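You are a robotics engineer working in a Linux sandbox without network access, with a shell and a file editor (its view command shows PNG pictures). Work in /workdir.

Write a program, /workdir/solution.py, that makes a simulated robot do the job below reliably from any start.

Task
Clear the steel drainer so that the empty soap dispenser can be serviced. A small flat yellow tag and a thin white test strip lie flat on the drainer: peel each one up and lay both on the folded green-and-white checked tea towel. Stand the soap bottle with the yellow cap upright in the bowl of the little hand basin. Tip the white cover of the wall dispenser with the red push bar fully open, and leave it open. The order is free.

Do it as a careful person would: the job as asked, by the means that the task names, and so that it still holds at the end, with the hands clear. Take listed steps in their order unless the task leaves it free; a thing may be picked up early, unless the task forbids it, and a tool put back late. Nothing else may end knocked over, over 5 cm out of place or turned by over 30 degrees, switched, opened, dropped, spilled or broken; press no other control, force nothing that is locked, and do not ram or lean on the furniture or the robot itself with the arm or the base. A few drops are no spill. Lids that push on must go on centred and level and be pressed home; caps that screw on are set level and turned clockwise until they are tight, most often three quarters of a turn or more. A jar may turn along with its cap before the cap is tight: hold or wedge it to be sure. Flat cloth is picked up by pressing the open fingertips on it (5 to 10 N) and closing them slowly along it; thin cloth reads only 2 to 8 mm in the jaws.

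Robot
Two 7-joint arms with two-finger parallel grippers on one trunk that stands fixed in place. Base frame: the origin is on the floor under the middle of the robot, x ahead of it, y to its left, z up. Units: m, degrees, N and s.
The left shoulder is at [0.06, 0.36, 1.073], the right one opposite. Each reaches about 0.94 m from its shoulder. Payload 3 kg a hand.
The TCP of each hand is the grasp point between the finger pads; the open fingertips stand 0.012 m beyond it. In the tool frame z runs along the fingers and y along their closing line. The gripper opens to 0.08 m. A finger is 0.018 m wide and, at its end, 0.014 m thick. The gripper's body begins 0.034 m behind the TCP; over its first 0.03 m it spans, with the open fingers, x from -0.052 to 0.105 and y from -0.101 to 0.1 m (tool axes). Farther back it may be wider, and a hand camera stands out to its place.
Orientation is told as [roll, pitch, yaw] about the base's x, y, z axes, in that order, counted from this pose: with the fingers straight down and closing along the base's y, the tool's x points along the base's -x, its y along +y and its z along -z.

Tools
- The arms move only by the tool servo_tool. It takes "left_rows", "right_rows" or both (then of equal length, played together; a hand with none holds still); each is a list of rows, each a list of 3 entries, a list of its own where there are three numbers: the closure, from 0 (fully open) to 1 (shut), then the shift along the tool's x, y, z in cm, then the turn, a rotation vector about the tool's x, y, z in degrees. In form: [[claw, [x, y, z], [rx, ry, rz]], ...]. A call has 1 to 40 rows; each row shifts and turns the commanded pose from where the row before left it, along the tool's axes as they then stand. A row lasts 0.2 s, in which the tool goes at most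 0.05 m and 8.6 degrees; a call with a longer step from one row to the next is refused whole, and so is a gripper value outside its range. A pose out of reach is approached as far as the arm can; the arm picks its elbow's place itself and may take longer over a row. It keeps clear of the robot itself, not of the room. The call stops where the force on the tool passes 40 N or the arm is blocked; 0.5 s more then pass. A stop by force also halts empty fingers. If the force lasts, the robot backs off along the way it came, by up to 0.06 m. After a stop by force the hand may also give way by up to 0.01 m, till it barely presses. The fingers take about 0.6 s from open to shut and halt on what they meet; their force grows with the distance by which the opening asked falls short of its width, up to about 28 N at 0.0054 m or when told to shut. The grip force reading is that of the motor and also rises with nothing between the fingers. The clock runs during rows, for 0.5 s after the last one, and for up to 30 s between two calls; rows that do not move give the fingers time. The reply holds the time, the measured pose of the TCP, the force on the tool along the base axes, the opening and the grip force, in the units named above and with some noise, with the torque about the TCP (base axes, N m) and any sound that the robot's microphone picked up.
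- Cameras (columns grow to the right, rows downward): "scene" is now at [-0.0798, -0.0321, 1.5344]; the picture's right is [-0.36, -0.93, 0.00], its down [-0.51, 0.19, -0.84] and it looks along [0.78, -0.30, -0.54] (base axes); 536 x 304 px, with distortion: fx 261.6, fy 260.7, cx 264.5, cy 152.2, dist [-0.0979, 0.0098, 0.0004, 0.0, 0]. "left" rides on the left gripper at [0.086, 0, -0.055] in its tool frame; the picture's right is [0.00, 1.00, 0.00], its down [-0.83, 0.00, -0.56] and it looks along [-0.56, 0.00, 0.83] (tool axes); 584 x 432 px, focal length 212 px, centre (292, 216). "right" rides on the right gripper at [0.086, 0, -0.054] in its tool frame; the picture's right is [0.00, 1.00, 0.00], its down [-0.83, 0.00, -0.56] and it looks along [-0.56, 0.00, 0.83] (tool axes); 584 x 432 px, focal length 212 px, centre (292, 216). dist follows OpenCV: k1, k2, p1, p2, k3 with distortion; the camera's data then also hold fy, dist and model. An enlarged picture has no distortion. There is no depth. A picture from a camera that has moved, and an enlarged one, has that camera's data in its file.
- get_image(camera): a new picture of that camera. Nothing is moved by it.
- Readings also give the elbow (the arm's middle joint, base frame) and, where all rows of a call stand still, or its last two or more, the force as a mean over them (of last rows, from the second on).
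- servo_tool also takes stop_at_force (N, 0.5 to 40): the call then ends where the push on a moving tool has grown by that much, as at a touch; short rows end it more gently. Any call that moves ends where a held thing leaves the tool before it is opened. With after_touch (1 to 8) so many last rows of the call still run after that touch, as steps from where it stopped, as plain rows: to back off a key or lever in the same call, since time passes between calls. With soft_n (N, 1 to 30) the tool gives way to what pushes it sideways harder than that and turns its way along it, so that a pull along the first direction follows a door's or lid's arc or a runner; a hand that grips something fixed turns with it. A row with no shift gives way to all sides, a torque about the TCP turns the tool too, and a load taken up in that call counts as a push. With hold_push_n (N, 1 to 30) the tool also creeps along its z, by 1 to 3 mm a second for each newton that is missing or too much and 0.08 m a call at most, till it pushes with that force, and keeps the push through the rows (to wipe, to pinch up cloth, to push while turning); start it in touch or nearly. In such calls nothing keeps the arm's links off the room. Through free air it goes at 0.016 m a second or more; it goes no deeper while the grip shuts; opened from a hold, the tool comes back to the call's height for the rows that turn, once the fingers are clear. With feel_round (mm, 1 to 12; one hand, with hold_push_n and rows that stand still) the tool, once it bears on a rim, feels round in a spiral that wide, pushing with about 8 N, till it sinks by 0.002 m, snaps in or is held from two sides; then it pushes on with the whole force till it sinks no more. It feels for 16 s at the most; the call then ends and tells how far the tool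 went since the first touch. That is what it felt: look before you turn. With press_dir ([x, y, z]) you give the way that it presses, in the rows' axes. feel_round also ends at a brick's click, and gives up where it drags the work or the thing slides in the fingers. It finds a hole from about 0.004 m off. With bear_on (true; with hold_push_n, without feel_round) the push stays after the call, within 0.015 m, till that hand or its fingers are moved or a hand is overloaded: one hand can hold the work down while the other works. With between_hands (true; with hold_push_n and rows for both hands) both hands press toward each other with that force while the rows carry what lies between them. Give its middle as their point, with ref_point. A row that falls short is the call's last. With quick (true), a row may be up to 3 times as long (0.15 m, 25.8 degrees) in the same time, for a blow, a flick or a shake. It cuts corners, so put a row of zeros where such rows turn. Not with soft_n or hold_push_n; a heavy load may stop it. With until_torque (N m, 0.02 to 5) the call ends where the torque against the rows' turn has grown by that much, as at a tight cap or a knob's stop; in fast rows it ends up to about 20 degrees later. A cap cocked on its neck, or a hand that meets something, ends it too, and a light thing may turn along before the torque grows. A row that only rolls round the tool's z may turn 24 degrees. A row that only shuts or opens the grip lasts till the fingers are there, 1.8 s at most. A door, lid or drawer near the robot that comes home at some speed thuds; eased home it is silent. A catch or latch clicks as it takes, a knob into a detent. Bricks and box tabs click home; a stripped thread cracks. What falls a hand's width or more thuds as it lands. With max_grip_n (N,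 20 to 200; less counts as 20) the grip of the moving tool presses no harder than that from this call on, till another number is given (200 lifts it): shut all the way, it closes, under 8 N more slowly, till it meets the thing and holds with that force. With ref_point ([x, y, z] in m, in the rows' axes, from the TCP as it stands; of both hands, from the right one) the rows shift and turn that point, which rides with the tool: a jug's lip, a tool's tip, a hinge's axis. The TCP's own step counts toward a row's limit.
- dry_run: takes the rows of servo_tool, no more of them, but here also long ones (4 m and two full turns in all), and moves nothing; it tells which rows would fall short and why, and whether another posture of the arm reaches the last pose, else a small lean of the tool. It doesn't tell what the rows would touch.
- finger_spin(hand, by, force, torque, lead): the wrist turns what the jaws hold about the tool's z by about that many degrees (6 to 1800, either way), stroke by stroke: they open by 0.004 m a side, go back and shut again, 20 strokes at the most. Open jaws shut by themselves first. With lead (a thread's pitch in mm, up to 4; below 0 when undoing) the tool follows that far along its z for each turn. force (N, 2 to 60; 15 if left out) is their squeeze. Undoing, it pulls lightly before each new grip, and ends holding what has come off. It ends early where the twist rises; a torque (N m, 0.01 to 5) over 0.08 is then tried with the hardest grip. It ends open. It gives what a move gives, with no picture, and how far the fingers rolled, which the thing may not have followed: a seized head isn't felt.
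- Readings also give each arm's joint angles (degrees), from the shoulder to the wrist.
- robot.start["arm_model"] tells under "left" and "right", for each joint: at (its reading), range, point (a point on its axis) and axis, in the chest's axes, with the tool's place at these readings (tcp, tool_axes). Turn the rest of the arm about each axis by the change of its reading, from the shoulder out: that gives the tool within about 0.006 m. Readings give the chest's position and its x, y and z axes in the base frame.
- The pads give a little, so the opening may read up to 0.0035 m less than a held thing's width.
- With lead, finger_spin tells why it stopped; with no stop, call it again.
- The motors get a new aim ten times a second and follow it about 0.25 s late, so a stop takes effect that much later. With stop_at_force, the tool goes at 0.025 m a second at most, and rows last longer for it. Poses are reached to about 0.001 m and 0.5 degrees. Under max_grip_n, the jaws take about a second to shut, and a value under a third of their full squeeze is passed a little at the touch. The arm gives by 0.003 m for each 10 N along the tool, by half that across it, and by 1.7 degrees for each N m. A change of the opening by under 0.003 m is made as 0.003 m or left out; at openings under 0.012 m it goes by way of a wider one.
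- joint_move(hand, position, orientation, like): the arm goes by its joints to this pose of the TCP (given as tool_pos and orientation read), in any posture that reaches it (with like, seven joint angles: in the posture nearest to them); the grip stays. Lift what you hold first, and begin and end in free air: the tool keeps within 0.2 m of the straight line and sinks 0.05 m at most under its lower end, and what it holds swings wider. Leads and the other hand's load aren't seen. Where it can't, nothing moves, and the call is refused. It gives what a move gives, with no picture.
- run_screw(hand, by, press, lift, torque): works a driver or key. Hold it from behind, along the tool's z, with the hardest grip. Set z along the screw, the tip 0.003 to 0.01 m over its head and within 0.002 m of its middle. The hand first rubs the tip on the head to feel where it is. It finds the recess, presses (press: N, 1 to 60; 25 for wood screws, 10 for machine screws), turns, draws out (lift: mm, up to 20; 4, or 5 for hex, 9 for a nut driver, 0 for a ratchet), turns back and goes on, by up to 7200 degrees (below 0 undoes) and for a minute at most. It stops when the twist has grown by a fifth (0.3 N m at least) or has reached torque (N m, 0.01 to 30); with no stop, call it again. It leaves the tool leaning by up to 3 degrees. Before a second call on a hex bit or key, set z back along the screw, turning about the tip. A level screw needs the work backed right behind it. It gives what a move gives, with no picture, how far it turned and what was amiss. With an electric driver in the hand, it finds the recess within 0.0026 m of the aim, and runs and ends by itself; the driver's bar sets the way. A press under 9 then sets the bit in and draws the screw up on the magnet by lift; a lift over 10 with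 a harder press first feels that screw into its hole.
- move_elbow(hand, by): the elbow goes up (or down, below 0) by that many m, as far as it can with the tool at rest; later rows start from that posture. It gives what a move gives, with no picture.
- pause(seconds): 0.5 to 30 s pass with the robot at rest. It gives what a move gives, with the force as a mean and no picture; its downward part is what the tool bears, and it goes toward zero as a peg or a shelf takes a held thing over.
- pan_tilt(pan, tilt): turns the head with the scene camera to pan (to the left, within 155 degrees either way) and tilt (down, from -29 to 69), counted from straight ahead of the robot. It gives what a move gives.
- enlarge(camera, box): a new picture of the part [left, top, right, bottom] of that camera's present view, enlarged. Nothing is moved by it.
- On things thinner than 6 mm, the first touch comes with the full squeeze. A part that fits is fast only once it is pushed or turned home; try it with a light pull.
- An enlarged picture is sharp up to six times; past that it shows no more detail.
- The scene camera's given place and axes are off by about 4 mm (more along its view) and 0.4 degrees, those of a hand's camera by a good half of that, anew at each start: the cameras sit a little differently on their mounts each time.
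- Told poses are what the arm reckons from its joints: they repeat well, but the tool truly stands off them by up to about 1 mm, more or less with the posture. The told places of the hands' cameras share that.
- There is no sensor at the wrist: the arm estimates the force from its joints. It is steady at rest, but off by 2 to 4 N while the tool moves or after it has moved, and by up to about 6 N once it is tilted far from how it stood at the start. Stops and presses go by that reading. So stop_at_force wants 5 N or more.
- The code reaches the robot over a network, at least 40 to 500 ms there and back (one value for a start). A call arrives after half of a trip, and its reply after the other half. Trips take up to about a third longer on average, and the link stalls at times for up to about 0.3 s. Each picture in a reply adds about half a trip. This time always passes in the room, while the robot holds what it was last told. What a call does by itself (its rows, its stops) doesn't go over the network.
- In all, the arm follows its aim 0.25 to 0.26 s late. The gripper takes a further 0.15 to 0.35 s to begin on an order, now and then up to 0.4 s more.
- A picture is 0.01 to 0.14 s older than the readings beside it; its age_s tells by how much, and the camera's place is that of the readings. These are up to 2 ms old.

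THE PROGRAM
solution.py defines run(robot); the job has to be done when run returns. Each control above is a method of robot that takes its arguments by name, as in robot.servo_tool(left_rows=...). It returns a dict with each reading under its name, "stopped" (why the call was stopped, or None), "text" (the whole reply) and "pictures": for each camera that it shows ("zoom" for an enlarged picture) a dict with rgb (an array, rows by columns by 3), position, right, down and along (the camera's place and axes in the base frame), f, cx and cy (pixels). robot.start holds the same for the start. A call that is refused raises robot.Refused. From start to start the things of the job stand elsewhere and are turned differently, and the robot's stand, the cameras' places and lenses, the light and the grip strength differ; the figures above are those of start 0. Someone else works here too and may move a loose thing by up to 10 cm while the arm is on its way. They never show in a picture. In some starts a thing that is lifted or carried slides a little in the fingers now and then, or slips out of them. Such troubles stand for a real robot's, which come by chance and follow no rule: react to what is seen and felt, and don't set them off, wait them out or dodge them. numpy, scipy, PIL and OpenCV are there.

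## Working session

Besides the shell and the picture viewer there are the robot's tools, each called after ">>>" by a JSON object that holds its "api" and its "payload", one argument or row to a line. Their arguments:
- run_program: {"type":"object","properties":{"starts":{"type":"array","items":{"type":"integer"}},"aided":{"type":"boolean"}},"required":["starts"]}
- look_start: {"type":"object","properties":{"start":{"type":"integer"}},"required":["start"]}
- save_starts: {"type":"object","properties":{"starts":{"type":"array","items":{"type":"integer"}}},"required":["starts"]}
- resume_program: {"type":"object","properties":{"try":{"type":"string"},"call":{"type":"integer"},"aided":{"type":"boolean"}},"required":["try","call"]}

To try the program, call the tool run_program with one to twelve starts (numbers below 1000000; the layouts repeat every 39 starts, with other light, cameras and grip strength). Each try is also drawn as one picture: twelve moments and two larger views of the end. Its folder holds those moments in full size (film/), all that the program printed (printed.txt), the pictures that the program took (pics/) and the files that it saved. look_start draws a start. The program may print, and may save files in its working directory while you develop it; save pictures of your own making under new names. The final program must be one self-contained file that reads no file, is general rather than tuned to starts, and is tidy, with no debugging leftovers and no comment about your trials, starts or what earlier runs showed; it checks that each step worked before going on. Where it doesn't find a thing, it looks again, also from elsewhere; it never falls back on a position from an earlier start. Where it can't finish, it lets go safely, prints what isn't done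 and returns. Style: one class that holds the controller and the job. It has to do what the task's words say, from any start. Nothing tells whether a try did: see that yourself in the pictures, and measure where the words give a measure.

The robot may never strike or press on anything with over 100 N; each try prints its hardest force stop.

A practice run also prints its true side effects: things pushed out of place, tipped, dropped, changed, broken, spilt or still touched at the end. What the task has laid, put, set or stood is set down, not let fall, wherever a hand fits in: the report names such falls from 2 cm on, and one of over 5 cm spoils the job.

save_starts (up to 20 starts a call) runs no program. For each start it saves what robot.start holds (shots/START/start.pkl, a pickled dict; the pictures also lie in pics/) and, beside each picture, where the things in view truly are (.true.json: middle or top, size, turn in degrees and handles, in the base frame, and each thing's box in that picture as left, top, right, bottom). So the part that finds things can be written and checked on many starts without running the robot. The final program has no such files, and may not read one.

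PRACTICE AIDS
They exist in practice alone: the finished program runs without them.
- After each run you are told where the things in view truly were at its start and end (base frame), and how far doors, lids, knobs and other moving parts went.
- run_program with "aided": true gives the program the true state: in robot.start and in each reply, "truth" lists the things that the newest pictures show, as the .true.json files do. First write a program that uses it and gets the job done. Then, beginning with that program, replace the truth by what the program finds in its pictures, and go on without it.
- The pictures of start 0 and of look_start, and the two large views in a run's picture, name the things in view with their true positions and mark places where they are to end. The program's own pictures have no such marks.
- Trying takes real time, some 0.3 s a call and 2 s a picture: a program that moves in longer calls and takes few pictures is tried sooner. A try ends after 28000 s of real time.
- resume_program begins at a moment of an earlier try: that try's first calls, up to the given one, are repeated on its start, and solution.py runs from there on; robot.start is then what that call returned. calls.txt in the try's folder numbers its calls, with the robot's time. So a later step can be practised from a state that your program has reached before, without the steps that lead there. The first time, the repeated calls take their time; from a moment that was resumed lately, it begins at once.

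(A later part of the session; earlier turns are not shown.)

```bash
cd /workdir/dev; cat p4_job.py
```

```text
    # ------------------------------------------------------------------ resting and taking up work

    def choose_rests(self):
        """Finds postures in which the arms leave the work free and in the head's sight."""
        work = np.array([*product(np.linspace(*DRAINER[:2], 5), np.linspace(*DRAINER[2:], 5), [DRAINER_Z]),
                         *product(BASIN[:2], BASIN[2:], [DRAINER_Z]),
                         *[self.hook(angle) for angle in np.linspace(0, FULLY_OPEN, 4)]])
        q = np.radians([(swing, tilt, 0, bend, 0, min(180 - tilt - bend, 140), -30)
                        for swing, tilt, bend in product(range(-135, 16, 15), range(-60, 31, 15), range(60, 141, 15))])
        for hand in HANDS:
            wrist = self.balls(hand, q)[:, FIRST_WRIST_BALL:, None, :2]
            apart = np.linalg.norm(wrist - work[:, :2], axis=-1).min((1, 2))
            cost = (self.blocked(hand, q, work).sum(-1) + 100 * np.clip(0.08 - self.clearance(hand, q), 0, None)
                    + 10 * np.clip(0.2 - apart, 0, None) + 0.6 * np.linalg.norm(q - np.radians(READY), axis=1)
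                    + 2 * np.clip(-np.radians(35) - q[:, 1], 0, None))
            self.rest[hand] = q[np.argmin(cost)]

    def park(self, hand):
        if hand in self.busy:
            self.travel(hand, self.rest[hand])
            self.busy.remove(hand)

    def take_up(self, plan, what):
        """Brings the hand of a plan to the beginning of its way."""
        if plan is None:
            raise Trouble(f"neither arm can {what}")
        hand, self.begun = plan["hand"], plan["way"][0]
        self.park(HANDS[hand == "left"])
        self.busy.add(hand)
        self.travel(hand, plan["q"])
        self.set_gap(hand, plan["gap"])
        return hand

    def approach(self, name, planner):
        """Brings a hand close over a thing, till its camera twice finds it in one place; gives the plan."""
        for _ in range(4):
            plan = planner()
            hand = self.take_up(plan, f"take the {name}")
            planned, last = self.things[name], None
            for _ in range(4):
                seen = self.refind(self.snap(hand), name)
                if name in FLAT and self.hemmed_in(name):
                    self.cramped.add(name)
                    raise Trouble(f"the {name} cannot be pinched where it lies")
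                grasp = carried(plan["way"][1], planned, seen)
                if steps(grasp, plan["way"][1], 0.03, 0.25) > 1:
                    break
                if last is not None and steps(grasp, last, 0.006, 0.07) == 1:
                    self.glide(hand, [raised(grasp, 0.022)], 0.02)
                    return dict(plan, way=[grasp, raised(grasp, CARRY), *plan["way"][3:]])
                self.glide(hand, [raised(grasp, 0.045)], 0.02)
                last = grasp
            self.glide(hand, plan["way"][:1])
            self.refind(self.snap(hand), name)
        del self.things[name]
        raise Trouble(f"the {name} does not stay in place")

    def touch_down(self, hand, pose):
        """Lowers the tool gently to a touch, feeling twice if that comes early; gives its height, or None."""
        def height():
            return self.pose(hand)[0][2] - pose[0][2]

        self.servo(hand, [raised(pose, 0.005)], 0.003, stop_at_force=5)
        before = height()
        while self.servo(hand, [raised(pose, -0.008)], 0.0008, stop_at_force=5):
            if height() < 0.003 or before - height() < 0.002:
                return height()
            before = height()
        return None

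    def carry(self, hand, name, width, way):
        """Moves a held thing along a way, the top-heavy bottle slowly, and checks that it is still held."""
        self.servo(hand, way, *((0.02, 0.08) if name in FLAT else (0.008, 0.04)))
        if not -0.005 < self.opening(hand) - width < 0.004:
            raise Trouble(f"the {name} is not in the fingers")
        if steps(self.pose(hand), way[-1], 0.008, 0.06) > 1:
            raise Trouble(f"the {hand} hand fell short with the {name}")

    def let_go(self, hand):
        """Sets down whatever the hand holds, and draws the hand out of the work."""
        self.call("pause", seconds=1)
        held = self.opening(hand)
        if self.gap[hand] == 0 and held > 0.0005:
            self.servo(hand, [raised(self.pose(hand), -0.2)], 0.005, stop_at_force=5)
            self.set_gap(hand, min(held + 0.014, FULL_GAP))
            if held < 0.006:        # a thing held by its faces stands on edge now, and is tipped flat
                p, R = self.pose(hand)
                self.servo(hand, [(p + 0.03 * R[:, 1] + 0.01 * UP, R)], 0.005, stop_at_force=8)
        p, R = self.pose(hand)
        lowest = (self.balls(hand, self.joints(hand))[:, 2] - BALLS[:, 4])[FIRST_WRIST_BALL:].min()
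        if R[0, 2] > 0.8 and p[0] > -0.3 and abs(p[1]) < 0.05:
            self.servo(hand, [(np.append(-0.33 if "cover" in self.boxes else min(p[0], -0.22), p[1:]), R)], 0.01)
        elif lowest < OVER_DRAINER[-1]:
            self.servo(hand, [raised((p, R), OVER_DRAINER[-1] + 0.006 - lowest)], 0.02)

    # ------------------------------------------------------------------ the bottle

    def plan_bottle(self):
        bottle, options = self.things["bottle"], []
        level = bottle.at[2] + CARRY
        stops = [np.array([x, y, level]) for x, y in BASIN_APPROACH]
        for hand, yaw, lean, swing, aside in product(HANDS, np.radians(range(0, 360, 20)), LEANS,
                                                     np.radians([0, -35, -70, 35]), (-0.025, -0.055, 0.005)):
            height = SIZES["bottle"][2] - CAP_HEIGHT + tips_below(lean)
            grasp = bottle.at + height * UP, downward(yaw, lean)
            spot = Thing(BASIN_FLOOR + [0, aside, 0], bottle.yaw + swing)
            place = carried(grasp, bottle, spot)
            way = [raised(grasp, 0.06, 0.03), grasp, raised(grasp, CARRY),
                   *[(stop + height * UP, place[1]) for stop in stops], raised(place, level - BASIN_FLOOR[2]), place]
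            cost = lean_cost(lean) + 0.2 * abs(swing + 0.4) + 8 * abs(aside + 0.025)
            options.append(dict(hand=hand, way=way, cost=cost, gap=0.07, spot=spot))
        return self.choose(options, ["bottle"])

    def move_bottle(self):
        """Takes the bottle by its cap, carries it round the spout and lowers it till it stands."""
        plan = self.approach("bottle", self.plan_bottle)
        hand, (grasp, *over, place) = plan["hand"], plan["way"]
        if self.servo(hand, [grasp], 0.005, stop_at_force=8):
            raise Trouble("the fingers met something over the bottle")
        self.set_gap(hand, 0)
        del self.things["bottle"]
        self.carry(hand, "bottle", CAP_WIDTH, over[:1])
        self.carry(hand, "bottle", CAP_WIDTH, [*over[1:], raised(place, 0.03)])
        height = self.touch_down(hand, place)
        if height is None or height > 0.016:
            raise Trouble("the bottle did not meet the floor of the basin")
        self.set_gap(hand, 0.06)
        self.glide(hand, [over[-1]])
        view, self.things["bottle"] = self.snap(hand), plan["spot"]
        self.glide(hand, [over[-2]])
        self.refind(view, "bottle")

    @staticmethod
    def tipping(grasp, fallen, count):
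        """The poses in which a hand raises the fallen bottle over its bottom edge, till it hangs upright."""
        pivot = fallen.at - SIZES[FALLEN][0] / 2 * heading(fallen.yaw)
        shares = np.linspace(0, 1, count + 1)[1:]
        turns = turn(2, fallen.yaw) @ turn(1, -np.pi / 2 * shares) @ turn(2, -fallen.yaw)
        return [(pivot + R @ (grasp[0] - pivot) + 0.008 * share ** 2 * UP, R @ grasp[1])
                for share, R in zip(shares, turns)]

    def plan_fallen(self):
        fallen, options = self.things[FALLEN], []
        for hand, flip, slant in product(HANDS, (False, True), np.radians([45, 55, 35, 25, 15, 5])):
            along = SIZES[FALLEN][0] / 2 - CAP_HEIGHT + tips_below(np.pi / 2 - slant)
            grasp = (fallen.at + along * heading(fallen.yaw) + (LOOKS[FALLEN].height + 0.007) * UP,
                     downward(fallen.yaw, -slant) @ turn(2, np.pi * flip))
            arc = self.tipping(grasp, fallen, 3)
            way = [raised(grasp, 0.15), grasp, *arc, raised(arc[-1], 0.07, 0.03)]
            options.append(dict(hand=hand, way=way, cost=abs(slant - np.pi / 4), gap=0.046))
        return self.choose(options, ["bottle"])

    def right_bottle(self):
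        """Takes the fallen bottle by its cap and stands it up again."""
        plan = self.plan_fallen()
        hand = self.take_up(plan, "take the fallen bottle")
        grasp, fallen = plan["way"][1], self.things[FALLEN]
        self.glide(hand, [raised(grasp, 0.06)], 0.02)
        if self.servo(hand, [grasp], 0.005, stop_at_force=8):
            raise Trouble("the fingers met something over the fallen bottle")
        self.set_gap(hand, 0)
        self.carry(hand, "bottle", CAP_WIDTH, [self.pose(hand)])
        arc = self.tipping(grasp, fallen, 15)
        self.carry(hand, "bottle", CAP_WIDTH, arc)
        if self.touch_down(hand, raised(arc[-1], -0.008)) is None:
            raise Trouble("the bottle did not meet the drainer")
        self.set_gap(hand, 0.06)
        self.glide(hand, plan["way"][-1:], 0.01)

    # ------------------------------------------------------------------ the tag and the strip

    def on_towel(self, name):
        """Whether a flat thing lies well on the towel, and the strip not across the tag."""
        if name not in self.things or "towel" not in self.things:
            return False
        thing = self.things[name]
        edge = outline(thing, *SIZES[name][:2])
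        if name == "strip" and self.on_towel("tag"):
            if outside(edge, self.things["tag"], *SIZES["tag"][:2]).min() < -0.006:
                return False
        return self.off_towel(thing.at) < -0.012 and self.off_towel(edge).max() < OVERHANG[name] + 0.013

    def room_for(self, points, name):
        """How far points on the drainer are from its rims and from the other things on it."""
        x, y = points[..., 0], points[..., 1]
        room = np.minimum.reduce([x - DRAINER[0], DRAINER[1] - x, y - DRAINER[2], DRAINER[3] - y])
        for other, thing in self.things.items():
            if other != name and not (other == "towel" and towel_high(self.things[name])):
                room = np.minimum(room, outside(points, thing, *SIZES[other][:2]))
        return room.min(-1)

    def pinches(self, name, thing):
        """The best places along a flat thing for the fingers: shift, room round the fingers, cost."""
        length, width, _ = SIZES[name]
        shifts = np.array([0, -0.15, 0.15, -0.3, 0.3]) * length
        places = Thing(thing.at + shifts[:, None] * heading(thing.yaw), thing.yaw)
        room = self.room_for(fingerprints(places, width + 0.016), name)
        cost = 15 * np.abs(shifts) + 100 * np.clip(0.012 - room, 0, None)
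        return [(shifts[k], room[k], cost[k]) for k in np.argsort(cost)[:3] if room[k] > 0]

    def hemmed_in(self, name):
        """Whether a flat thing is known to lie where it cannot be pinched."""
        thing = self.things.get(name)
        return name in self.cramped or (thing is not None and (self.leans(name, thing) or not self.pinches(name, thing)))

    def spots(self, name, hand, shift):
        """Places on the towel for a flat thing that is held so far along it, with their costs."""
        towel, (length, width, _) = self.things["towel"], SIZES[name]
        other = "strip" if name == "tag" else "tag"
        along, across = np.array(list(product(np.linspace(-0.03, 0.03, 7), np.linspace(-0.048, 0.048, 25)))).T
        for yaw in towel.yaw + np.radians(range(0, 360, 15)):
            at = towel.at + SIZES["towel"][2] * UP + np.stack([along, across, 0 * along], -1) @ turn(2, yaw).T
            held = at + shift * heading(yaw)
            edge = outline(Thing(at, yaw), length, width)
            over = self.off_towel(edge).max(-1)
            cost = (50 * np.clip(over + (0.014 if name == "tag" else 0.004), 0, None) + 3 * np.hypot(along, across)
                    + 4 * np.clip(np.linalg.norm(held - self.shoulder(hand), axis=-1) - 0.75, 0, None))
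            cost[over > OVERHANG[name]] = np.inf
            if self.on_towel(other):
                points = np.concatenate([edge, fingerprints(Thing(held, yaw), width + 0.01)], -2)
                apart = outside(points, self.things[other], *SIZES[other][:2]).min(-1)
                cost += np.where(apart > 0.004, 60 * np.clip(0.012 - apart, 0, None), np.inf)
            else:
                cost += 80 * np.clip(0.016 + width / 2 - np.abs(across), 0, None)
            for half in (across < 0, across >= 0):
                k = np.argmin(np.where(half, cost, np.inf))
                if half[k] and cost[k] < np.inf:
                    yield Thing(at[k], yaw), cost[k]

    def ways_to_towel(self, grasp, thing, spots):
        """The ways on from a lifted flat thing to spots on the towel, each with its spot and cost."""
        for spot, cost in spots:
            place = carried(grasp, thing, spot)
            way = [raised(place, DRAINER_Z + CARRY - TOWEL_Z), place, raised(place, 0.04, 0.06)]
            yield way, spot, cost + 0.15 * abs(wrap(spot.yaw - thing.yaw))

    def plan_flat(self, name):
        thing, options = self.things[name], []
        for hand, (shift, _, pinch_cost) in product(HANDS, self.pinches(name, thing)):
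            spots = list(self.spots(name, hand, shift))
            for flip, lean in product((0, np.pi), LEANS):
                at = thing.at + shift * heading(thing.yaw) + tips_below(lean) * UP
                grasp = at, downward(thing.yaw + flip, lean)
                start = [raised(grasp, 0.07, 0.03), grasp, raised(grasp, CARRY)]
                options += [dict(hand=hand, way=start + way, gap=SIZES[name][1] + 0.016, shift=shift,
                                 cost=cost + pinch_cost + lean_cost(lean))
                            for way, _, cost in self.ways_to_towel(grasp, thing, spots)]
        return self.choose(options)

    def move_flat(self, name):
        """Pinches a flat thing by its edges, with the fingertips on the steel, and lays it on the towel."""
        if self.hemmed_in(name):
            self.slide(name)
        plan = self.approach(name, lambda: self.plan_flat(name))
        hand, (grasp, lifted, *onward), width = plan["hand"], plan["way"], SIZES[name][1]
        height = self.touch_down(hand, grasp)
        if height is None or height > 0.005:
            self.cramped.add(name)
            raise Trouble(f"the fingers did not get down beside the {name}")
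        self.set_gap(hand, 0)
        thing = self.things.pop(name)
        self.carry(hand, name, width, [lifted])
        for _ in range(4):
            self.carry(hand, name, width, onward[:1])
            planned = self.things["towel"]
            towel = self.refind(self.snap(hand), "towel")
            spots = self.spots(name, hand, plan["shift"])
            best = self.choose([dict(hand=hand, way=[self.pose(hand), *way], spot=spot,
                                     cost=cost + steps(way[0], onward[0], 0.01, 0.1) / 20)
                                for way, spot, cost in self.ways_to_towel(grasp, thing, spots)], from_here=True)
            if best is None:
                raise Trouble(f"the {hand} hand cannot bring the {name} to the towel")
            onward = best["way"][1:]
            if np.linalg.norm(towel.at - planned.at) < 0.025:
                break
        self.carry(hand, name, width, onward[:1])
        height = self.touch_down(hand, onward[1])
        if height is None:
            raise Trouble(f"the {name} did not meet the towel")
        self.set_gap(hand, width + 0.01)
        self.servo(hand, [raised(self.pose(hand), 0.02), onward[2]], 0.02)
        self.things[name] = best["spot"]
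        self.refind(self.snap(hand), "towel")

    def slide_way(self, name, angle, yaw, lean):
        """Down on a flat thing, clear of the towel if it leans there, then along and up again."""
        thing = self.things[name]
        aside = max(0.02 - self.off_towel(thing.at), 0) if self.leans(name, thing) else 0
        press = thing.at + aside * heading(angle) + (SIZES[name][2] + tips_below(lean)) * UP, downward(yaw, lean)
        drawn = press[0] + SLIDE * heading(angle), press[1]
        return [raised(press, 0.07, 0.03), press, drawn, raised(drawn, 0.07, 0.03)]

    def plan_slide(self, name):
        thing, options = self.things[name], []
        for angle in np.radians(range(0, 360, 30)):
            end = Thing(thing.at + SLIDE * heading(angle), thing.yaw)
            room = min(self.room_for(fingerprints(end, SIZES[name][1] + 0.016), name),
                       self.room_for(outline(end, *SIZES[name][:2]), name))
            for hand, yaw, lean in product(HANDS, thing.yaw + np.radians(range(0, 360, 90)), LEANS):
                options.append(dict(hand=hand, way=self.slide_way(name, angle, yaw, lean), gap=0,
                                    cost=60 * (0.05 - min(room, 0.05)) + lean_cost(lean), angles=(angle, yaw, lean)))
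        return self.choose(options)

    def slide(self, name):
        """Draws a flat thing, under the shut fingertips, to where it lies level and has room for a pinch."""
        self.cramped.discard(name)
        plan, planned = self.plan_slide(name), self.things[name]
        hand = self.take_up(plan, f"slide the {name}")
        if np.linalg.norm((self.refind(self.snap(hand), name).at - planned.at)[:2]) > 0.025:
            raise Trouble(f"the {name} does not stay in place")
        _, press, drawn, clear = self.slide_way(name, *plan["angles"])
        self.glide(hand, [raised(press, 0.05), raised(press, 0.03)], 0.02)
        if self.touch_down(hand, press) is None:
            raise Trouble(f"the fingers did not meet the {name}")
        p, R = self.pose(hand)
        self.servo(hand, [(np.append(drawn[0][:2], p[2]), R)], 0.004,
                   hold_push_n=6, press_dir=(-R[2]).tolist(), stop_at_force=15)
        self.glide(hand, [raised(self.pose(hand), 0.02), clear])
        self.refind(self.snap(hand), name)

    # ------------------------------------------------------------------ the cover

    @staticmethod
    def hook(angle):
        """Where the TCP of level fingers is that bear the cover by its bar, at this opening."""
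        return HINGE + turn(1, angle) @ (BAR_EDGE - HINGE) - [0.004 * np.sin(angle), 0, FINGER_HALF_WIDTH]

    def cover_way(self, R, count):
        """In under the bar, up along its arc and out again."""
        under = self.hook(self.cover) - (0.014 + 0.02 * np.sin(self.cover)) * UP
        arc = [self.hook(angle) for angle in np.linspace(self.cover, FULLY_OPEN, count)]
        return [(p, R) for p in (under - [0.13, 0, 0], under, *arc, arc[-1] - [0.09, 0, 0])]

    def plan_cover(self):
        options = []
        for hand, yaw, rise, roll in product(HANDS, np.radians([0, -12, 12, -24, 24]), np.radians([0, 8]),
                                             np.radians([0, -15, 15])):
            R = downward(yaw, np.pi / 2 + rise) @ turn(2, np.pi + roll)
            options.append(dict(hand=hand, way=self.cover_way(R, 4), cost=2 * (abs(yaw) + rise + abs(roll)), gap=0))
        return self.choose(options, ["soap dispenser", "cover"])

    def open_cover(self):
        """Lifts the cover on the shut fingers, from under its bar, till it meets its stop."""
        plan = self.plan_cover()
        hand = self.take_up(plan, STEPS["cover"])
        self.refine_room(hand)
        before, under, *arc, _ = self.cover_way(plan["way"][0][1], 18)
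        self.glide(hand, [before, raised(under, 0, 0.05)])
        if self.servo(hand, [under], 0.005, stop_at_force=8):
            raise Trouble("the fingers met something under the cover")
        self.boxes["cover"] = OPEN_COVER
        if self.servo(hand, arc[:-1], 0.008):
            raise Trouble("the cover is stuck")
        self.servo(hand, [arc[-1], (self.hook(FULLY_OPEN + 0.05), arc[-1][1])], 0.002, stop_at_force=6)
        p, R = self.pose(hand)
        self.servo(hand, [(p - [0.025, 0, 0.001], R)], 0.003)
        self.glide(hand, [(p - [0.09, 0, 0], R)], 0.02)
        self.read_cover(self.snap(hand))

    # ------------------------------------------------------------------ the job

    def work(self, name):
        """Does one step of the job, after a search for what the head did not find for it."""
        if name == "cover":
            self.open_cover()
            return
        for needed in ("towel", name) if name in FLAT else (name,):
            if needed not in self.things:
                self.search(needed)
        if name == "bottle" and (self.tries[name] > 1 or FALLEN in self.things):
            seen = self.things.get(FALLEN) or self.things[name]
            self.look_down(name, seen.at)       # from afar, a fallen bottle may pass for a standing one
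        if name not in self.undone():
            return
        if name in FLAT:
            self.move_flat(name)
        elif FALLEN in self.things:
            self.right_bottle()
        else:
            self.move_bottle()

    def undone(self):
        """The steps that the latest pictures do not show as done."""
        bottle = self.things.get("bottle")
        done = {"bottle": bottle is not None and bottle.at[2] < BASIN_FLOOR[2] + 0.01,
                "tag": self.on_towel("tag"), "strip": self.on_towel("strip"),
                "cover": self.cover > FULLY_OPEN - np.radians(5)}
        return [name for name in STEPS if not done[name]]

    def attempt(self, step, *arguments):
        """Tries a step; after trouble it frees the hands, so that the step can be tried again."""
        self.begun = None
        try:
            step(*arguments)
            return True
        except (Trouble, self.robot.Refused) as trouble:
            print(f"Trouble: {trouble}.")
            self.spoilt += [self.begun] if self.begun else []
            for hand in self.busy:
                self.let_go(hand)
            return False

    def run(self):
        try:
            self.calibrate_hands()
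            self.find_room()
            self.choose_rests()
            for _ in range(3):
                if self.attempt(self.check_room):
                    break
            while True:
                for hand in HANDS:
                    self.attempt(self.park, hand)
                self.attempt(self.survey)
                due = [name for name in self.undone() if self.tries[name] < TRIES]
                if not due:
                    break
                if tuple(due[:2]) == FLAT and self.hemmed_in("tag") and not self.hemmed_in("strip"):
                    due.remove("tag")       # it may be the strip that is in the way
                self.tries[due[0]] += 1
                self.attempt(self.work, due[0])
        except (Trouble, self.robot.Refused) as trouble:
            print(f"Giving up: {trouble}.")
        for name in self.undone():
            print(f"Not done: {STEPS[name]}.")
        if not self.undone():
            print("The job is done.")
```

```bash
cd /workdir/dev; cat p1_head.py; cat p3_see.py
```

```text
"""Clears the drainer, stands the soap bottle in the hand basin and opens the soap dispenser.

All places are in a room frame that is fitted to the pictures: its origin is on the floor under
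the hinge of the soap dispenser, x points into the wall, y to the left along it and z up.
"""
from collections import Counter, namedtuple
from itertools import product

import cv2
import numpy as np
from scipy.optimize import least_squares
from scipy.spatial.transform import Rotation

HANDS = ("left", "right")
UP = np.array([0.0, 0.0, 1.0])
FINGERS_DOWN = np.diag([-1.0, 1.0, -1.0])

# ---- the arm (the left one is the mirror image of the right one)
SHOULDER = np.array([0.06, -0.36, 1.073])
UPPER_ARM = np.array([0.0825, 0.0, 0.316])
FOREARM = np.array([-0.0825, 0.0, 0.384])
WRIST_TO_TCP = np.array([-0.088, 0.0, 0.207])
Q_MIN = np.radians([-164, -99, -164, 6, -164, -33, -209])
Q_MAX = np.radians([164, 99, 164, 174, 164, 179, 119])
READY = (-15, -15, 0, 100, 0, 95, -30)      # a posture from which the work is near
SAG = 0.07                  # for each radian of a joint move, elbow and wrist may sink so much more than the tool
TIP = 0.012                 # the fingertips stand this far beyond the TCP
FINGER_HALF_WIDTH = 0.009
FINGER_THICKNESS = 0.014
FULL_GAP = 0.08
# what a hand's camera sees of its gripper, in the tool frame: a shut finger, the palm, the back of an open pad
FINGER = np.array([(x, y, z) for x in (-0.011, 0.011)
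                   for y, z in ((0, 0.011), (0.015, 0.011), (0, -0.01), (0.008, -0.036), (0.034, -0.036))])
PALM = np.array(list(product((-0.05, 0.021), (-0.15, 0.15), (-0.034, -0.06))))
PAD_EDGE = np.array([(0.01, 0.0488, 0.011), (0.01, 0.0485, -0.006), (-0.008, 0.048, -0.006)])
# balls that cover the arm: link, x, y, z in the link's frame, radius; the fingers come last
BALLS = np.array([
    (1, 0, 0.06, 0, 0.075), (1, 0, -0.06, 0, 0.075), (1, 0, 0, 0.12, 0.062), (1, 0, 0, 0.18, 0.06),
    (2, 0, 0, 0.23, 0.062), (2, 0.04, 0.03, 0.28, 0.06),
    (3, 0, 0.055, 0, 0.065), (3, 0, -0.055, 0, 0.065), (3, -0.045, -0.03, 0.05, 0.06),
    (3, -0.0825, 0, 0.1, 0.06), (4, 0, 0, -0.22, 0.06), (4, 0, 0.04, -0.175, 0.055),
    (4, 0, 0.075, -0.13, 0.04), (4, 0, 0.085, -0.085, 0.04), (4, 0, 0.085, -0.045, 0.04),
    (4, 0, 0.07, 0, 0.06), (5, 0, 0, 0, 0.055), (5, -0.045, 0, 0, 0.055),
    (5, -0.088, 0, -0.025, 0.055), (5, -0.088, 0, 0.02, 0.052), (6, 0, 0, -0.13, 0.05),
    *[(6, 0, y, -0.122, 0.03) for y in (-0.05, 0.05)],
    *[(6, 0, y, -0.105, 0.025) for y in (-0.08, 0.08)],
    *[(6, 0, y, -0.086, 0.03) for y in (-0.075, -0.038, 0, 0.038, 0.075)],
    *[(6, 0, y, -0.055, 0.023) for y in (-0.082, -0.055, -0.027, 0, 0.027, 0.055, 0.082)],
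    (6, -0.036, 0, -0.085, 0.024), (6, 0.05, 0, -0.085, 0.012), (6, 0.086, 0, -0.058, 0.024),
    *[(6, 0, y, -0.008, 0.022) for y in (-0.045, 0, 0.045)]])
FINGER_BALLS = 3
SHOULDER_BALLS = 2
UPPER_ARM_BALLS = 6
FIRST_WRIST_BALL = 15
# balls that cover the head and its mast, in the base frame
MAST = np.array([(-0.12, 0, z, 0.04) for z in np.arange(0.8, 1.5, 0.07)] + [(-0.11, 0, 1.55, 0.12)])

# ---- the fixed furniture, as boxes: x from, x to, y from, y to, z from, z to
DRAINER_Z = 0.912
FURNITURE = {
    "wall": (0.012, 0.5, -2, 3, 0, 3),
    "sink unit": (-0.69, 0.1, 0.158, 2.5, 0, DRAINER_Z),
    "front rim": (-0.69, -0.673, 0.158, 2.5, 0.8, 0.924),
    "side rim": (-0.69, 0.1, 0.158, 0.178, 0.8, 0.924),
    "sink tap": (-0.3, 0.1, 1.1, 1.35, 0.9, 1.3),
    "basin": (-0.295, 0.1, -0.275, 0.148, 0.5, 0.914),
    "basin tap": (-0.1, 0.1, 0.05, 0.135, 0.9, 1.045),
    "spout": (-0.155, -0.07, 0.0, 0.08, 0.99, 1.055),
    "sanitiser bottle": (-0.072, 0.1, -0.195, -0.095, 0.9, 1.07),
    "soap dispenser": (-0.107, 0.1, -0.065, 0.065, 1.152, 1.42),
    "sanitiser dispenser": (-0.107, 0.1, -0.243, -0.113, 1.152, 1.42),
    "plaster box": (-0.09, 0.1, 0.135, 0.23, 1.275, 1.515),
    "wall cupboard": (-0.37, 0.1, 0.235, 2.5, 1.5, 2.5),
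    "paper dispenser": (-0.25, 0.1, -0.16, 0.11, 1.6, 2.1),
    "first aid box": (-0.2, 0.1, -1.0, -0.4, 1.55, 2.1),
    "cabinet": (-0.468, 0.1, -1.5, -0.273, 0, 1.243),
    "cabinet handles": (-0.51, -0.4, -1.0, -0.5, 0, 1.14),
}
OVER_DRAINER = (-0.67, -0.02, 0.16, 0.8, 0.9, 1.06)     # where the bottle may stand
OPEN_COVER = (-0.275, 0.1, -0.065, 0.065, 1.152, 1.53)
DRAINER = (-0.673, -0.012, 0.178, 0.8)      # inside its rims: x from, x to, y from, y to
BASIN = (-0.26, -0.093, -0.25, 0.09)
BASIN_FLOOR = np.array([-0.169, -0.079, 0.78])
BASIN_APPROACH = ((-0.25, 0.235), (-0.235, -0.04))      # straight across the drainer's rim and past the spout
HINGE = np.array([0.0, 0.0, 1.398])
BAR_EDGE = np.array([-0.088, 0.0, 1.153])   # the red bar's lower back edge, by which the cover is lifted
BAR = np.array([(x, side * y, z) for side in (-1, 1) for x, y, z in (       # the red bar's corners
    (-0.0985, 0.047, 1.203), (-0.09, 0.0466, 1.2034), (-0.092, 0.048, 1.171), (-0.106, 0.047, 1.168),
    (-0.091, 0.027, 1.1556), (-0.11, 0.0275, 1.154))])
TO_BLUE_BAR = np.array([0.0, -0.178, 0.0])
FULLY_OPEN = np.radians(85)

# ---- the loose things: length, width, height
FALLEN, LEANING = "fallen bottle", "tag that leans on the towel"
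SIZES = {"towel": (0.152, 0.152, 0.017), "bottle": (0.081, 0.055, 0.144), FALLEN: (0.144, 0.081, 0.055),
         "tag": (0.07, 0.04, 0.002), LEANING: (0.07, 0.04, 0.002), "strip": (0.16, 0.01, 0.004)}
CAP_WIDTH, CAP_HEIGHT = 0.028, 0.017
# the bottle's cross sections: how far from its middle, width, thickness, radius of the corners
BODY = ((-0.072, 0.077, 0.051, 0.01), (0.035, 0.081, 0.055, 0.01), (0.056, 0.028, 0.028, 0.014))
CAP = ((0.057, 0.027, 0.027, 0.0135), (0.072, 0.027, 0.027, 0.0135))
STRIP_PAD = 0.022           # the length of its orange end
CHECK = 0.034               # from one green stripe of the towel to the next; there are five each way
FLAT = ("tag", "strip")
OVERHANG = {"tag": -0.004, "strip": 0.012}      # the most that each is meant to stand out over the towel
# how each is sought: the height and thickness of what is seen of it (of the bottle, its cap), the turn
# after which it looks the same, the steps of the search in turn and in place, and the least score
Look = namedtuple("Look", "height thickness period swing step sure")
LOOKS = {"towel": Look(0.008, 0, 90, 5, 0.003, 0.47), "bottle": Look(0.1355, CAP_HEIGHT, 1, 1, 0.002, 0.81),
         FALLEN: Look(0.0265, 0, 360, 6, 0.0025, 0.72), LEANING: Look(0.012, 0, 180, 10, 0.005, 0.75),
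         "tag": Look(0.001, 0.002, 180, 10, 0.0025, 0.6), "strip": Look(0.002, 0.004, 360, 4, 0.002, 0.71)}
HIDDEN = 0.4                # what a clue counts for where it is out of sight
GLARE = 205                 # nothing white stands out from steel that is as bright as this
TOWEL_Z = DRAINER_Z + SIZES["towel"][2]
CARRY = 0.035               # how high things are carried
SLIDE = 0.05                # how far a flat thing is drawn from where it cannot be pinched
LEANS = np.radians([0, -15, 15, -28, -40, -52])
STEPS = {"bottle": "stand the soap bottle in the basin", "tag": "lay the tag on the towel",
         "strip": "lay the test strip on the towel", "cover": "tip the dispenser's cover open"}
CAMERA = np.array([0.086, 0, -0.055])       # in the tool frame
CAMERA_LEAN = np.radians(34)
TRIES = 8                   # for each step

# a shade that is stronger, by about the contrast, at the inner points of a thing than at the outer ones;
# reverse tells how much the opposite contrast counts
Clue = namedtuple("Clue", "shade contrast reverse weight inner outer")
Thing = namedtuple("Thing", "at yaw")       # the middle of its underside, the way of its long side


class Trouble(Exception):
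    """A step did not go as planned."""


def unit(v):
    v = np.asarray(v, float)
    return v / np.linalg.norm(v, axis=-1, keepdims=True)


def turn(axis, angle):
    """Rotation matrices about the x (0), y (1) or z (2) axis."""
    i, j = (axis + 1) % 3, (axis + 2) % 3
    R = np.zeros(np.shape(angle) + (3, 3))
    R[..., axis, axis] = 1
    R[..., i, i] = R[..., j, j] = np.cos(angle)
    R[..., j, i] = np.sin(angle)
    R[..., i, j] = -R[..., j, i]
    return R


def heading(angle):
    return np.stack([np.cos(angle), np.sin(angle), 0.0 * angle], -1)


def wrap(angle, period=2 * np.pi):
    return (angle + period / 2) % period - period / 2


def downward(yaw, lean=0.0):
    """Tool axes with level closing line; the fingers lean towards yaw, away from the camera."""
    return turn(2, yaw) @ turn(1, -lean) @ FINGERS_DOWN


def between(start, end, count):
    """So many poses from start (left out) to end, on the straight way."""
    (p0, R0), (p1, R1) = start, end
    share = np.arange(1, count + 1)[:, None] / count
    swing = Rotation.from_matrix(R0.T @ R1).as_rotvec()
    return p0 + share * (p1 - p0), R0 @ Rotation.from_rotvec(share * swing).as_matrix()


def steps(start, end, length, angle):
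    """The number of steps of at most this length and angle from one pose to another."""
    swing = np.arccos(np.clip((np.trace(start[1].T @ end[1]) - 1) / 2, -1, 1))
    return max(1, int(np.ceil(max(np.linalg.norm(end[0] - start[0]) / length, swing / angle))))


def tips_below(lean):
    """How far the lowest edge of leaning fingers is under the TCP."""
    return TIP * np.cos(lean) + FINGER_HALF_WIDTH * abs(np.sin(lean))


def lean_cost(lean):
    """Upright fingers grip best; the greatest lean is only for the edge of the reach."""
    return abs(lean) + 3 * (lean == LEANS[-1])


def raised(pose, height, back=0.0):
    """The pose moved up, and back along the fingers."""
    return pose[0] + height * UP - back * pose[1][:, 2], pose[1]


def carried(pose, start, end):
    """The pose moved along with a thing that goes from start to end."""
    R = turn(2, end.yaw - start.yaw)
    return end.at + R @ (pose[0] - start.at), R @ pose[1]


def outline(thing, length, width):
    """Points round a level rectangle; thing.at may hold many places."""
    edge = [(u, v, 0) for u in np.linspace(-1, 1, 9) for v in (-1, 0, 1) if abs(u) == 1 or v]
    return thing.at[..., None, :] + (np.array(edge) * [length / 2, width / 2, 0]) @ turn(2, thing.yaw).T


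def outside(points, thing, length, width):
    """How far points are outside a level rectangle; below zero they are inside."""
    over = np.abs((points - thing.at) @ turn(2, thing.yaw))[..., :2] - [length / 2, width / 2]
    return np.linalg.norm(np.maximum(over, 0), axis=-1) + np.minimum(over.max(-1), 0)


def tiles(count):
    """The middles of so many by so many equal parts of the drainer."""
    x, y = (np.linspace(low, high, 2 * count + 1)[1::2] for low, high in (DRAINER[:2], DRAINER[2:]))
    return np.array(list(product(x, y, [DRAINER_Z])))


def towel_high(thing):
    """Whether a flat thing lies at the height of the towel's top."""
    return thing.at[2] > TOWEL_Z - 0.005


def fingerprints(thing, gap):
    """Points round the two fingertips that stand on either side of a thing."""
    aside = (gap + FINGER_THICKNESS) / 2 * heading(thing.yaw + np.pi / 2)
    return np.concatenate([outline(Thing(thing.at + side * aside, thing.yaw), 2 * FINGER_HALF_WIDTH, FINGER_THICKNESS)
                           for side in (-1, 1)], -2)

    # ------------------------------------------------------------------ taking pictures

    def view(self, picture, camera, carrier):
        """A picture with its camera's true place, and the axes of what carries it, in the room frame."""
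        axes = np.array([picture[axis] for axis in ("right", "down", "along")]).T
        return dict(picture, position=self.in_room(picture["position"]) + carrier @ self.mounts[camera],
                    axes=self.axes.T @ axes, carrier=carrier, free=np.ones(picture["rgb"].shape[:2], np.uint8))

    def snap(self, hand):
        """A picture of a hand's camera, with the gripper marked as in the way."""
        picture = self.call("get_image", camera=hand)["pictures"][hand]
        p, R = self.pose(hand)
        view = self.view(picture, hand, R)
        finger = FINGER + [0, self.opening(hand) / 2, 0]
        for part in (finger, finger * [1, -1, 1], PALM):
            corners = np.clip(project(view, p + part @ R.T), -3000, 3000).astype(np.int32)
            cv2.fillConvexPoly(view["free"], cv2.convexHull(corners), 0)
        return view

    def head_view(self, pan, tilt, towards=None):
        """Turns the head and takes a picture, enlarged to the given lines of sight (in the base frame)."""
        scene, tilt = self.robot.start["pictures"]["scene"], np.clip(tilt, *np.radians([-29, 69]))
        self.call("pan_tilt", pan=float(np.degrees(pan)), tilt=float(np.degrees(tilt)))
        head, size = turn(2, pan) @ turn(1, tilt), scene["rgb"].shape[1::-1]
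        box = [(0, 0), size]
        if towards is not None:
            ahead, left, up = (towards @ head).T
            flat = np.stack([-left, -up], -1) / ahead[:, None]
            flat *= 1 + scene.get("dist", [0])[0] * np.minimum((flat ** 2).sum(-1, keepdims=True), 1.5)
            pixels = scene["f"] * flat + [scene["cx"], scene["cy"]]
            box = np.clip([pixels.min(0) - 8, pixels.max(0) + 8], 0, size)
        picture = self.call("enlarge", camera="scene", box=np.ravel(box).astype(int).tolist())["pictures"]["zoom"]
        self.eye = picture["position"]
        return self.view(picture, "scene", self.axes.T @ head)

    def gaze(self, points):
        """An enlarged picture of the points, with the head turned to them."""
        towards = unit((np.asarray(points) - self.in_room(self.eye)) @ self.axes.T)
        middle = unit(towards.mean(0))
        return self.head_view(np.arctan2(middle[1], middle[0]), -np.arcsin(middle[2]), towards)

    def blocked(self, hand, q, points):
        """Whether the arm, in each of these postures, stands between the head and each of the points."""
        eye = self.in_room(self.eye)
        centres = self.balls(hand, q) - eye
        along = np.clip(centres @ unit(points - eye).T, 0, None)
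        beside = np.sqrt(np.abs((centres ** 2).sum(-1)[..., None] - along ** 2)) - BALLS[:, 4, None]
        return beside.min(-2) < 0.025

    # ------------------------------------------------------------------ the room and the cover

    def calibrate_hands(self):
        """Measures how each hand's camera sits on its mount."""
        for hand in HANDS:
            view = self.view(self.robot.start["pictures"][hand], hand, self.pose(hand)[1])
            error, fit = mount_error(view, self.pose(hand))
            if fit > 0.6:
                self.mounts[hand] = error

    def find_room(self):
        """Fits the room frame to the dispensers' push bars and to the straight edges round them."""
        along = self.robot.start["pictures"]["scene"]["along"]
        for aside, tilt in product(np.radians([0, -45, 45, -90, 90]), np.radians([30, 10])):
            view = self.head_view(np.arctan2(along[1], along[0]) + aside, tilt)
            pair = bar_pair(view)
            if pair:
                break
        else:
            raise Trouble("the dispensers are nowhere to be seen")
        self.origin, yaw = pair
        self.axes = turn(2, yaw + squareness(dict(view, axes=turn(2, -yaw) @ view["axes"]))[2])
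        view = self.gaze(list(product([-0.1], (-0.26, 0.08), (1.13, 1.23))))
        shift = displacement(view, [("red", BAR), ("blue", BAR + TO_BLUE_BAR)])
        self.bars_axes = view["carrier"]
        if shift is not None:
            self.origin = self.origin + self.axes[:, :2] @ shift[:2]
            self.mounts["scene"] = -shift[2] * UP @ self.bars_axes

    def check_room(self):
        """Has a hand look at the red bar, for the head's camera is not exact enough."""
        options = []
        for hand, yaw, lean, distance in product(HANDS, np.radians([0, -20, 20, -40, 40]),
                                                 np.radians([25, 35, 45]), (0.24, 0.3)):
            R = downward(yaw, lean)
            camera = BAR.mean(0) - distance * downward(yaw, lean + CAMERA_LEAN)[:, 2]
            options.append(dict(hand=hand, way=[(camera - R @ CAMERA, R)], gap=FULL_GAP,
                                cost=abs(yaw) + lean + 5 * distance))
        self.refine_room(self.take_up(self.choose(options), "look at the dispenser"))

    def read_cover(self, view):
        """Takes the cover's opening from where a picture shows its bar, if it does."""
        angles = np.radians(np.arange(0, 95, 0.5))
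        fits = [(np.abs(misfit(view, red_bar(angle), patch)).mean() / np.ptp(patch, axis=0).max(), angle)
                for patch in patches(view, "red") for angle in angles]
        miss, angle = min(fits, default=(1, 0))
        if miss < 0.12:
            self.cover = angle if angle > np.radians(4) else 0.0

    def refine_room(self, hand):
        """Shifts the room frame to where a hand's camera sees the red bar from close by."""
        view = self.snap(hand)
        if "cover" in self.boxes:
            self.read_cover(view)
            return
        shift = displacement(view, [("red", BAR)])
        if shift is None:
            raise Trouble("the hand does not see the red bar")
        shift[2] = 0
        self.origin = self.origin + self.axes @ shift
        self.mounts["scene"] = self.mounts["scene"] + shift @ self.bars_axes

    # ------------------------------------------------------------------ the loose things

    def may_be(self, view, name, thing):
        """Whether the thing can rest where it seems to be."""
        pixel = project(view, thing.at + LOOKS[name].height * UP)
        x0, x1, y0, y1 = BASIN if thing.at[2] < DRAINER_Z - 0.05 else DRAINER
        if not ((0 < pixel).all() and (pixel < view["rgb"].shape[1::-1]).all()
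                and x0 - 0.02 < thing.at[0] < x1 + 0.02 and y0 - 0.02 < thing.at[1] < y1 + 0.05):
            return False
        if name not in FLAT or "towel" not in self.things:
            return True
        sight = thing.at - view["position"]
        crossing = view["position"] + sight * (TOWEL_Z - view["position"][2]) / sight[2]
        return self.off_towel(crossing) * (1 if towel_high(thing) else -1) < 0.012      # at the edge it may lie aslant

    def off_towel(self, points):
        """How far points are outside the towel's edge."""
        return outside(points, self.things["towel"], *SIZES["towel"][:2])

    def leans(self, name, thing):
        """Whether it is the tag, over the towel's edge and too far out to lie level."""
        return (name == "tag" and "towel" in self.things and self.off_towel(thing.at) > -0.005
                and self.off_towel(outline(thing, *SIZES[name][:2])).min() < 0.002)

    def sightings(self, view, name, around, radius):
        """The places near a point where a picture may show a thing, with their scores, best first."""
        levels, towel = [DRAINER_Z], self.things.get("towel")
        if name == "bottle":
            levels.append(BASIN_FLOOR[2])
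        elif name in FLAT and towel and np.linalg.norm((towel.at - around)[:2]) < 1.5 * radius + 0.11:
            levels.append(TOWEL_Z)
        found = [(score, thing) for level in levels
                 for score, thing in candidates(view, name, np.append(around[:2], level), radius)
                 if self.may_be(view, name, thing)]
        if name == "tag" and TOWEL_Z in levels:
            rough = candidates(view, LEANING, np.append(around[:2], DRAINER_Z), radius)
            found += [(score, thing) for score, thing in rough
                      if score > LOOKS[LEANING].sure and self.leans(name, thing)]
        return sorted(found, key=lambda sighting: -sighting[0])

    def recognise(self, view, name, around, radius):
        """The score and the exact place of a thing near a point, or None; the known place is preferred."""
        known = self.things.get(name)

        def expected(thing):
            return known is not None and np.linalg.norm(thing.at - known.at) < 0.016

        def least(thing):
            if expected(thing):
                return max(LOOKS[name].sure - 0.15, HIDDEN + 0.05)
            return LOOKS[name].sure + 0.15 * towel_high(thing)      # the towel's check may deceive

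        good = [(score, thing) for score, thing in self.sightings(view, name, around, radius) if score > least(thing)]
        if not good:
            return None
        score, thing = max(good, key=lambda sighting: sighting[0] + 0.08 * expected(sighting[1]))
        if self.leans(name, thing):
            thing = Thing(np.append(thing.at[:2], DRAINER_Z), thing.yaw)
        else:
            thing = sharpen(view, name, thing)
        if known is not None:
            thing = Thing(thing.at, known.yaw + wrap(thing.yaw - known.yaw, np.radians(min(LOOKS[name].period, 180))))
        return score, thing

    def refind(self, view, name):
        """Finds a known thing again in a picture of a hand's camera, and what lies on it."""
        known = self.things[name]
        found = self.recognise(view, name, known.at, 0.13)
        self.vouched.discard(name)
        if found is None:
            del self.things[name]
            raise Trouble(f"the hand does not see the {name} where it was")
        riders = [flat for flat in FLAT if name == "towel" and self.on_towel(flat)]
        self.things[name] = thing = found[1]
        self.vouched.add(name)
        for flat in riders:
            at, yaw = self.things[flat]
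            self.things[flat] = Thing(carried((at, np.eye(3)), known, thing)[0], yaw + thing.yaw - known.yaw)
            found = self.recognise(view, flat, self.things[flat].at, 0.04)
            self.vouched.discard(flat)
            if found:
                self.things[flat] = found[1]
                self.vouched.add(flat)
        return thing

    def inspect(self, name, at):
        """Looks closely with the head for a thing at a place."""
        reach = SIZES[name][0] / 2 + 0.045
        view = self.gaze(outline(Thing(at + LOOKS[name].height * UP, 0.0), 2 * reach, 2 * reach))
        return self.recognise(view, name, at, 0.06)

    def scan(self, name, overview):
        """Looks closely at the likeliest places of a thing in a picture of the whole drainer."""
        hints = [hint for tile in tiles(3) for hint in self.sightings(overview, name, tile, 0.125)]
        places = []
        for score, thing in sorted(hints, key=lambda hint: -hint[0]):
            if score > 0.25 and len(places) < 4 and all(np.linalg.norm(thing.at - place) > 0.04 for place in places):
                places.append(thing.at)
        if name == "bottle":
            places += [BASIN_FLOOR + [0, y, 0] for y in (-0.05, 0.05)]
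        best = None
        for place in places:
            found = self.inspect(name, place)
            if found and (best is None or found[0] > best[0]):
                best = found
            if best and best[0] > min(LOOKS[name].sure + 0.2, 0.9):
                break
        return best

    def survey(self):
        """Looks with the head how everything stands; what it does not make out stays as a hand saw it."""
        overview = None
        self.things.pop(FALLEN, None)
        for name in ("towel", "bottle", *FLAT):
            known = self.things.get(name)
            found = known and self.inspect(name, known.at)
            if not found and not (known and name in self.vouched):
                self.things.pop(name, None)
                overview = overview or self.gaze(list(product(DRAINER[:2], DRAINER[2:], (DRAINER_Z, 1.06))))
                found = self.scan(name, overview)
            if found:
                self.things[name] = found[1]
        self.boxes.pop("bottle", None)
        if "bottle" in self.undone():
            self.boxes["bottle"] = OVER_DRAINER
        if "cover" in self.boxes:
            self.read_cover(self.gaze(np.vstack([red_bar(angle) for angle in np.radians([-5, 45, 95])])))

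    def look_down(self, name, place):
        """Looks for a thing with a hand's camera from over a place, each time from another side."""
        options = []
        for hand, yaw, lean in product(HANDS, np.radians(range(0, 360, 30)), np.radians([0, 20])):
            pose = raised((np.append(place[:2], DRAINER_Z) - 0.05 * heading(yaw), downward(yaw, lean)), 0, 0.24)
            options.append(dict(hand=hand, way=[pose], cost=lean + self.random.random() / 2, gap=FULL_GAP))
        plan = self.choose(options)
        if plan is None:
            return False
        view = self.snap(self.take_up(plan, f"look for the {name}"))
        for guise in (FALLEN, name) if name == "bottle" else (name,):
            found = [self.recognise(view, guise, place + [x, y, 0], 0.11) for x, y in product((-0.1, 0.1), repeat=2)]
            if any(found):
                self.things.pop(name, None)
                self.things[guise] = max(filter(None, found), key=lambda sighting: sighting[0])[1]
                self.vouched.add(guise)
                return True
        return False

    def search(self, name):
        """Looks for a thing from over one part of the drainer after another, first where the head cannot see."""
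        places = np.vstack([tiles(2), BASIN_FLOOR]) if name == "bottle" else tiles(2)
        in_sight = ~np.any([self.blocked(hand, self.joints(hand), places) for hand in HANDS], 0)
        if not any(self.look_down(name, place) for place in places[np.argsort(in_sight, kind="stable")]):
            raise Trouble(f"the {name} is nowhere to be seen")
```

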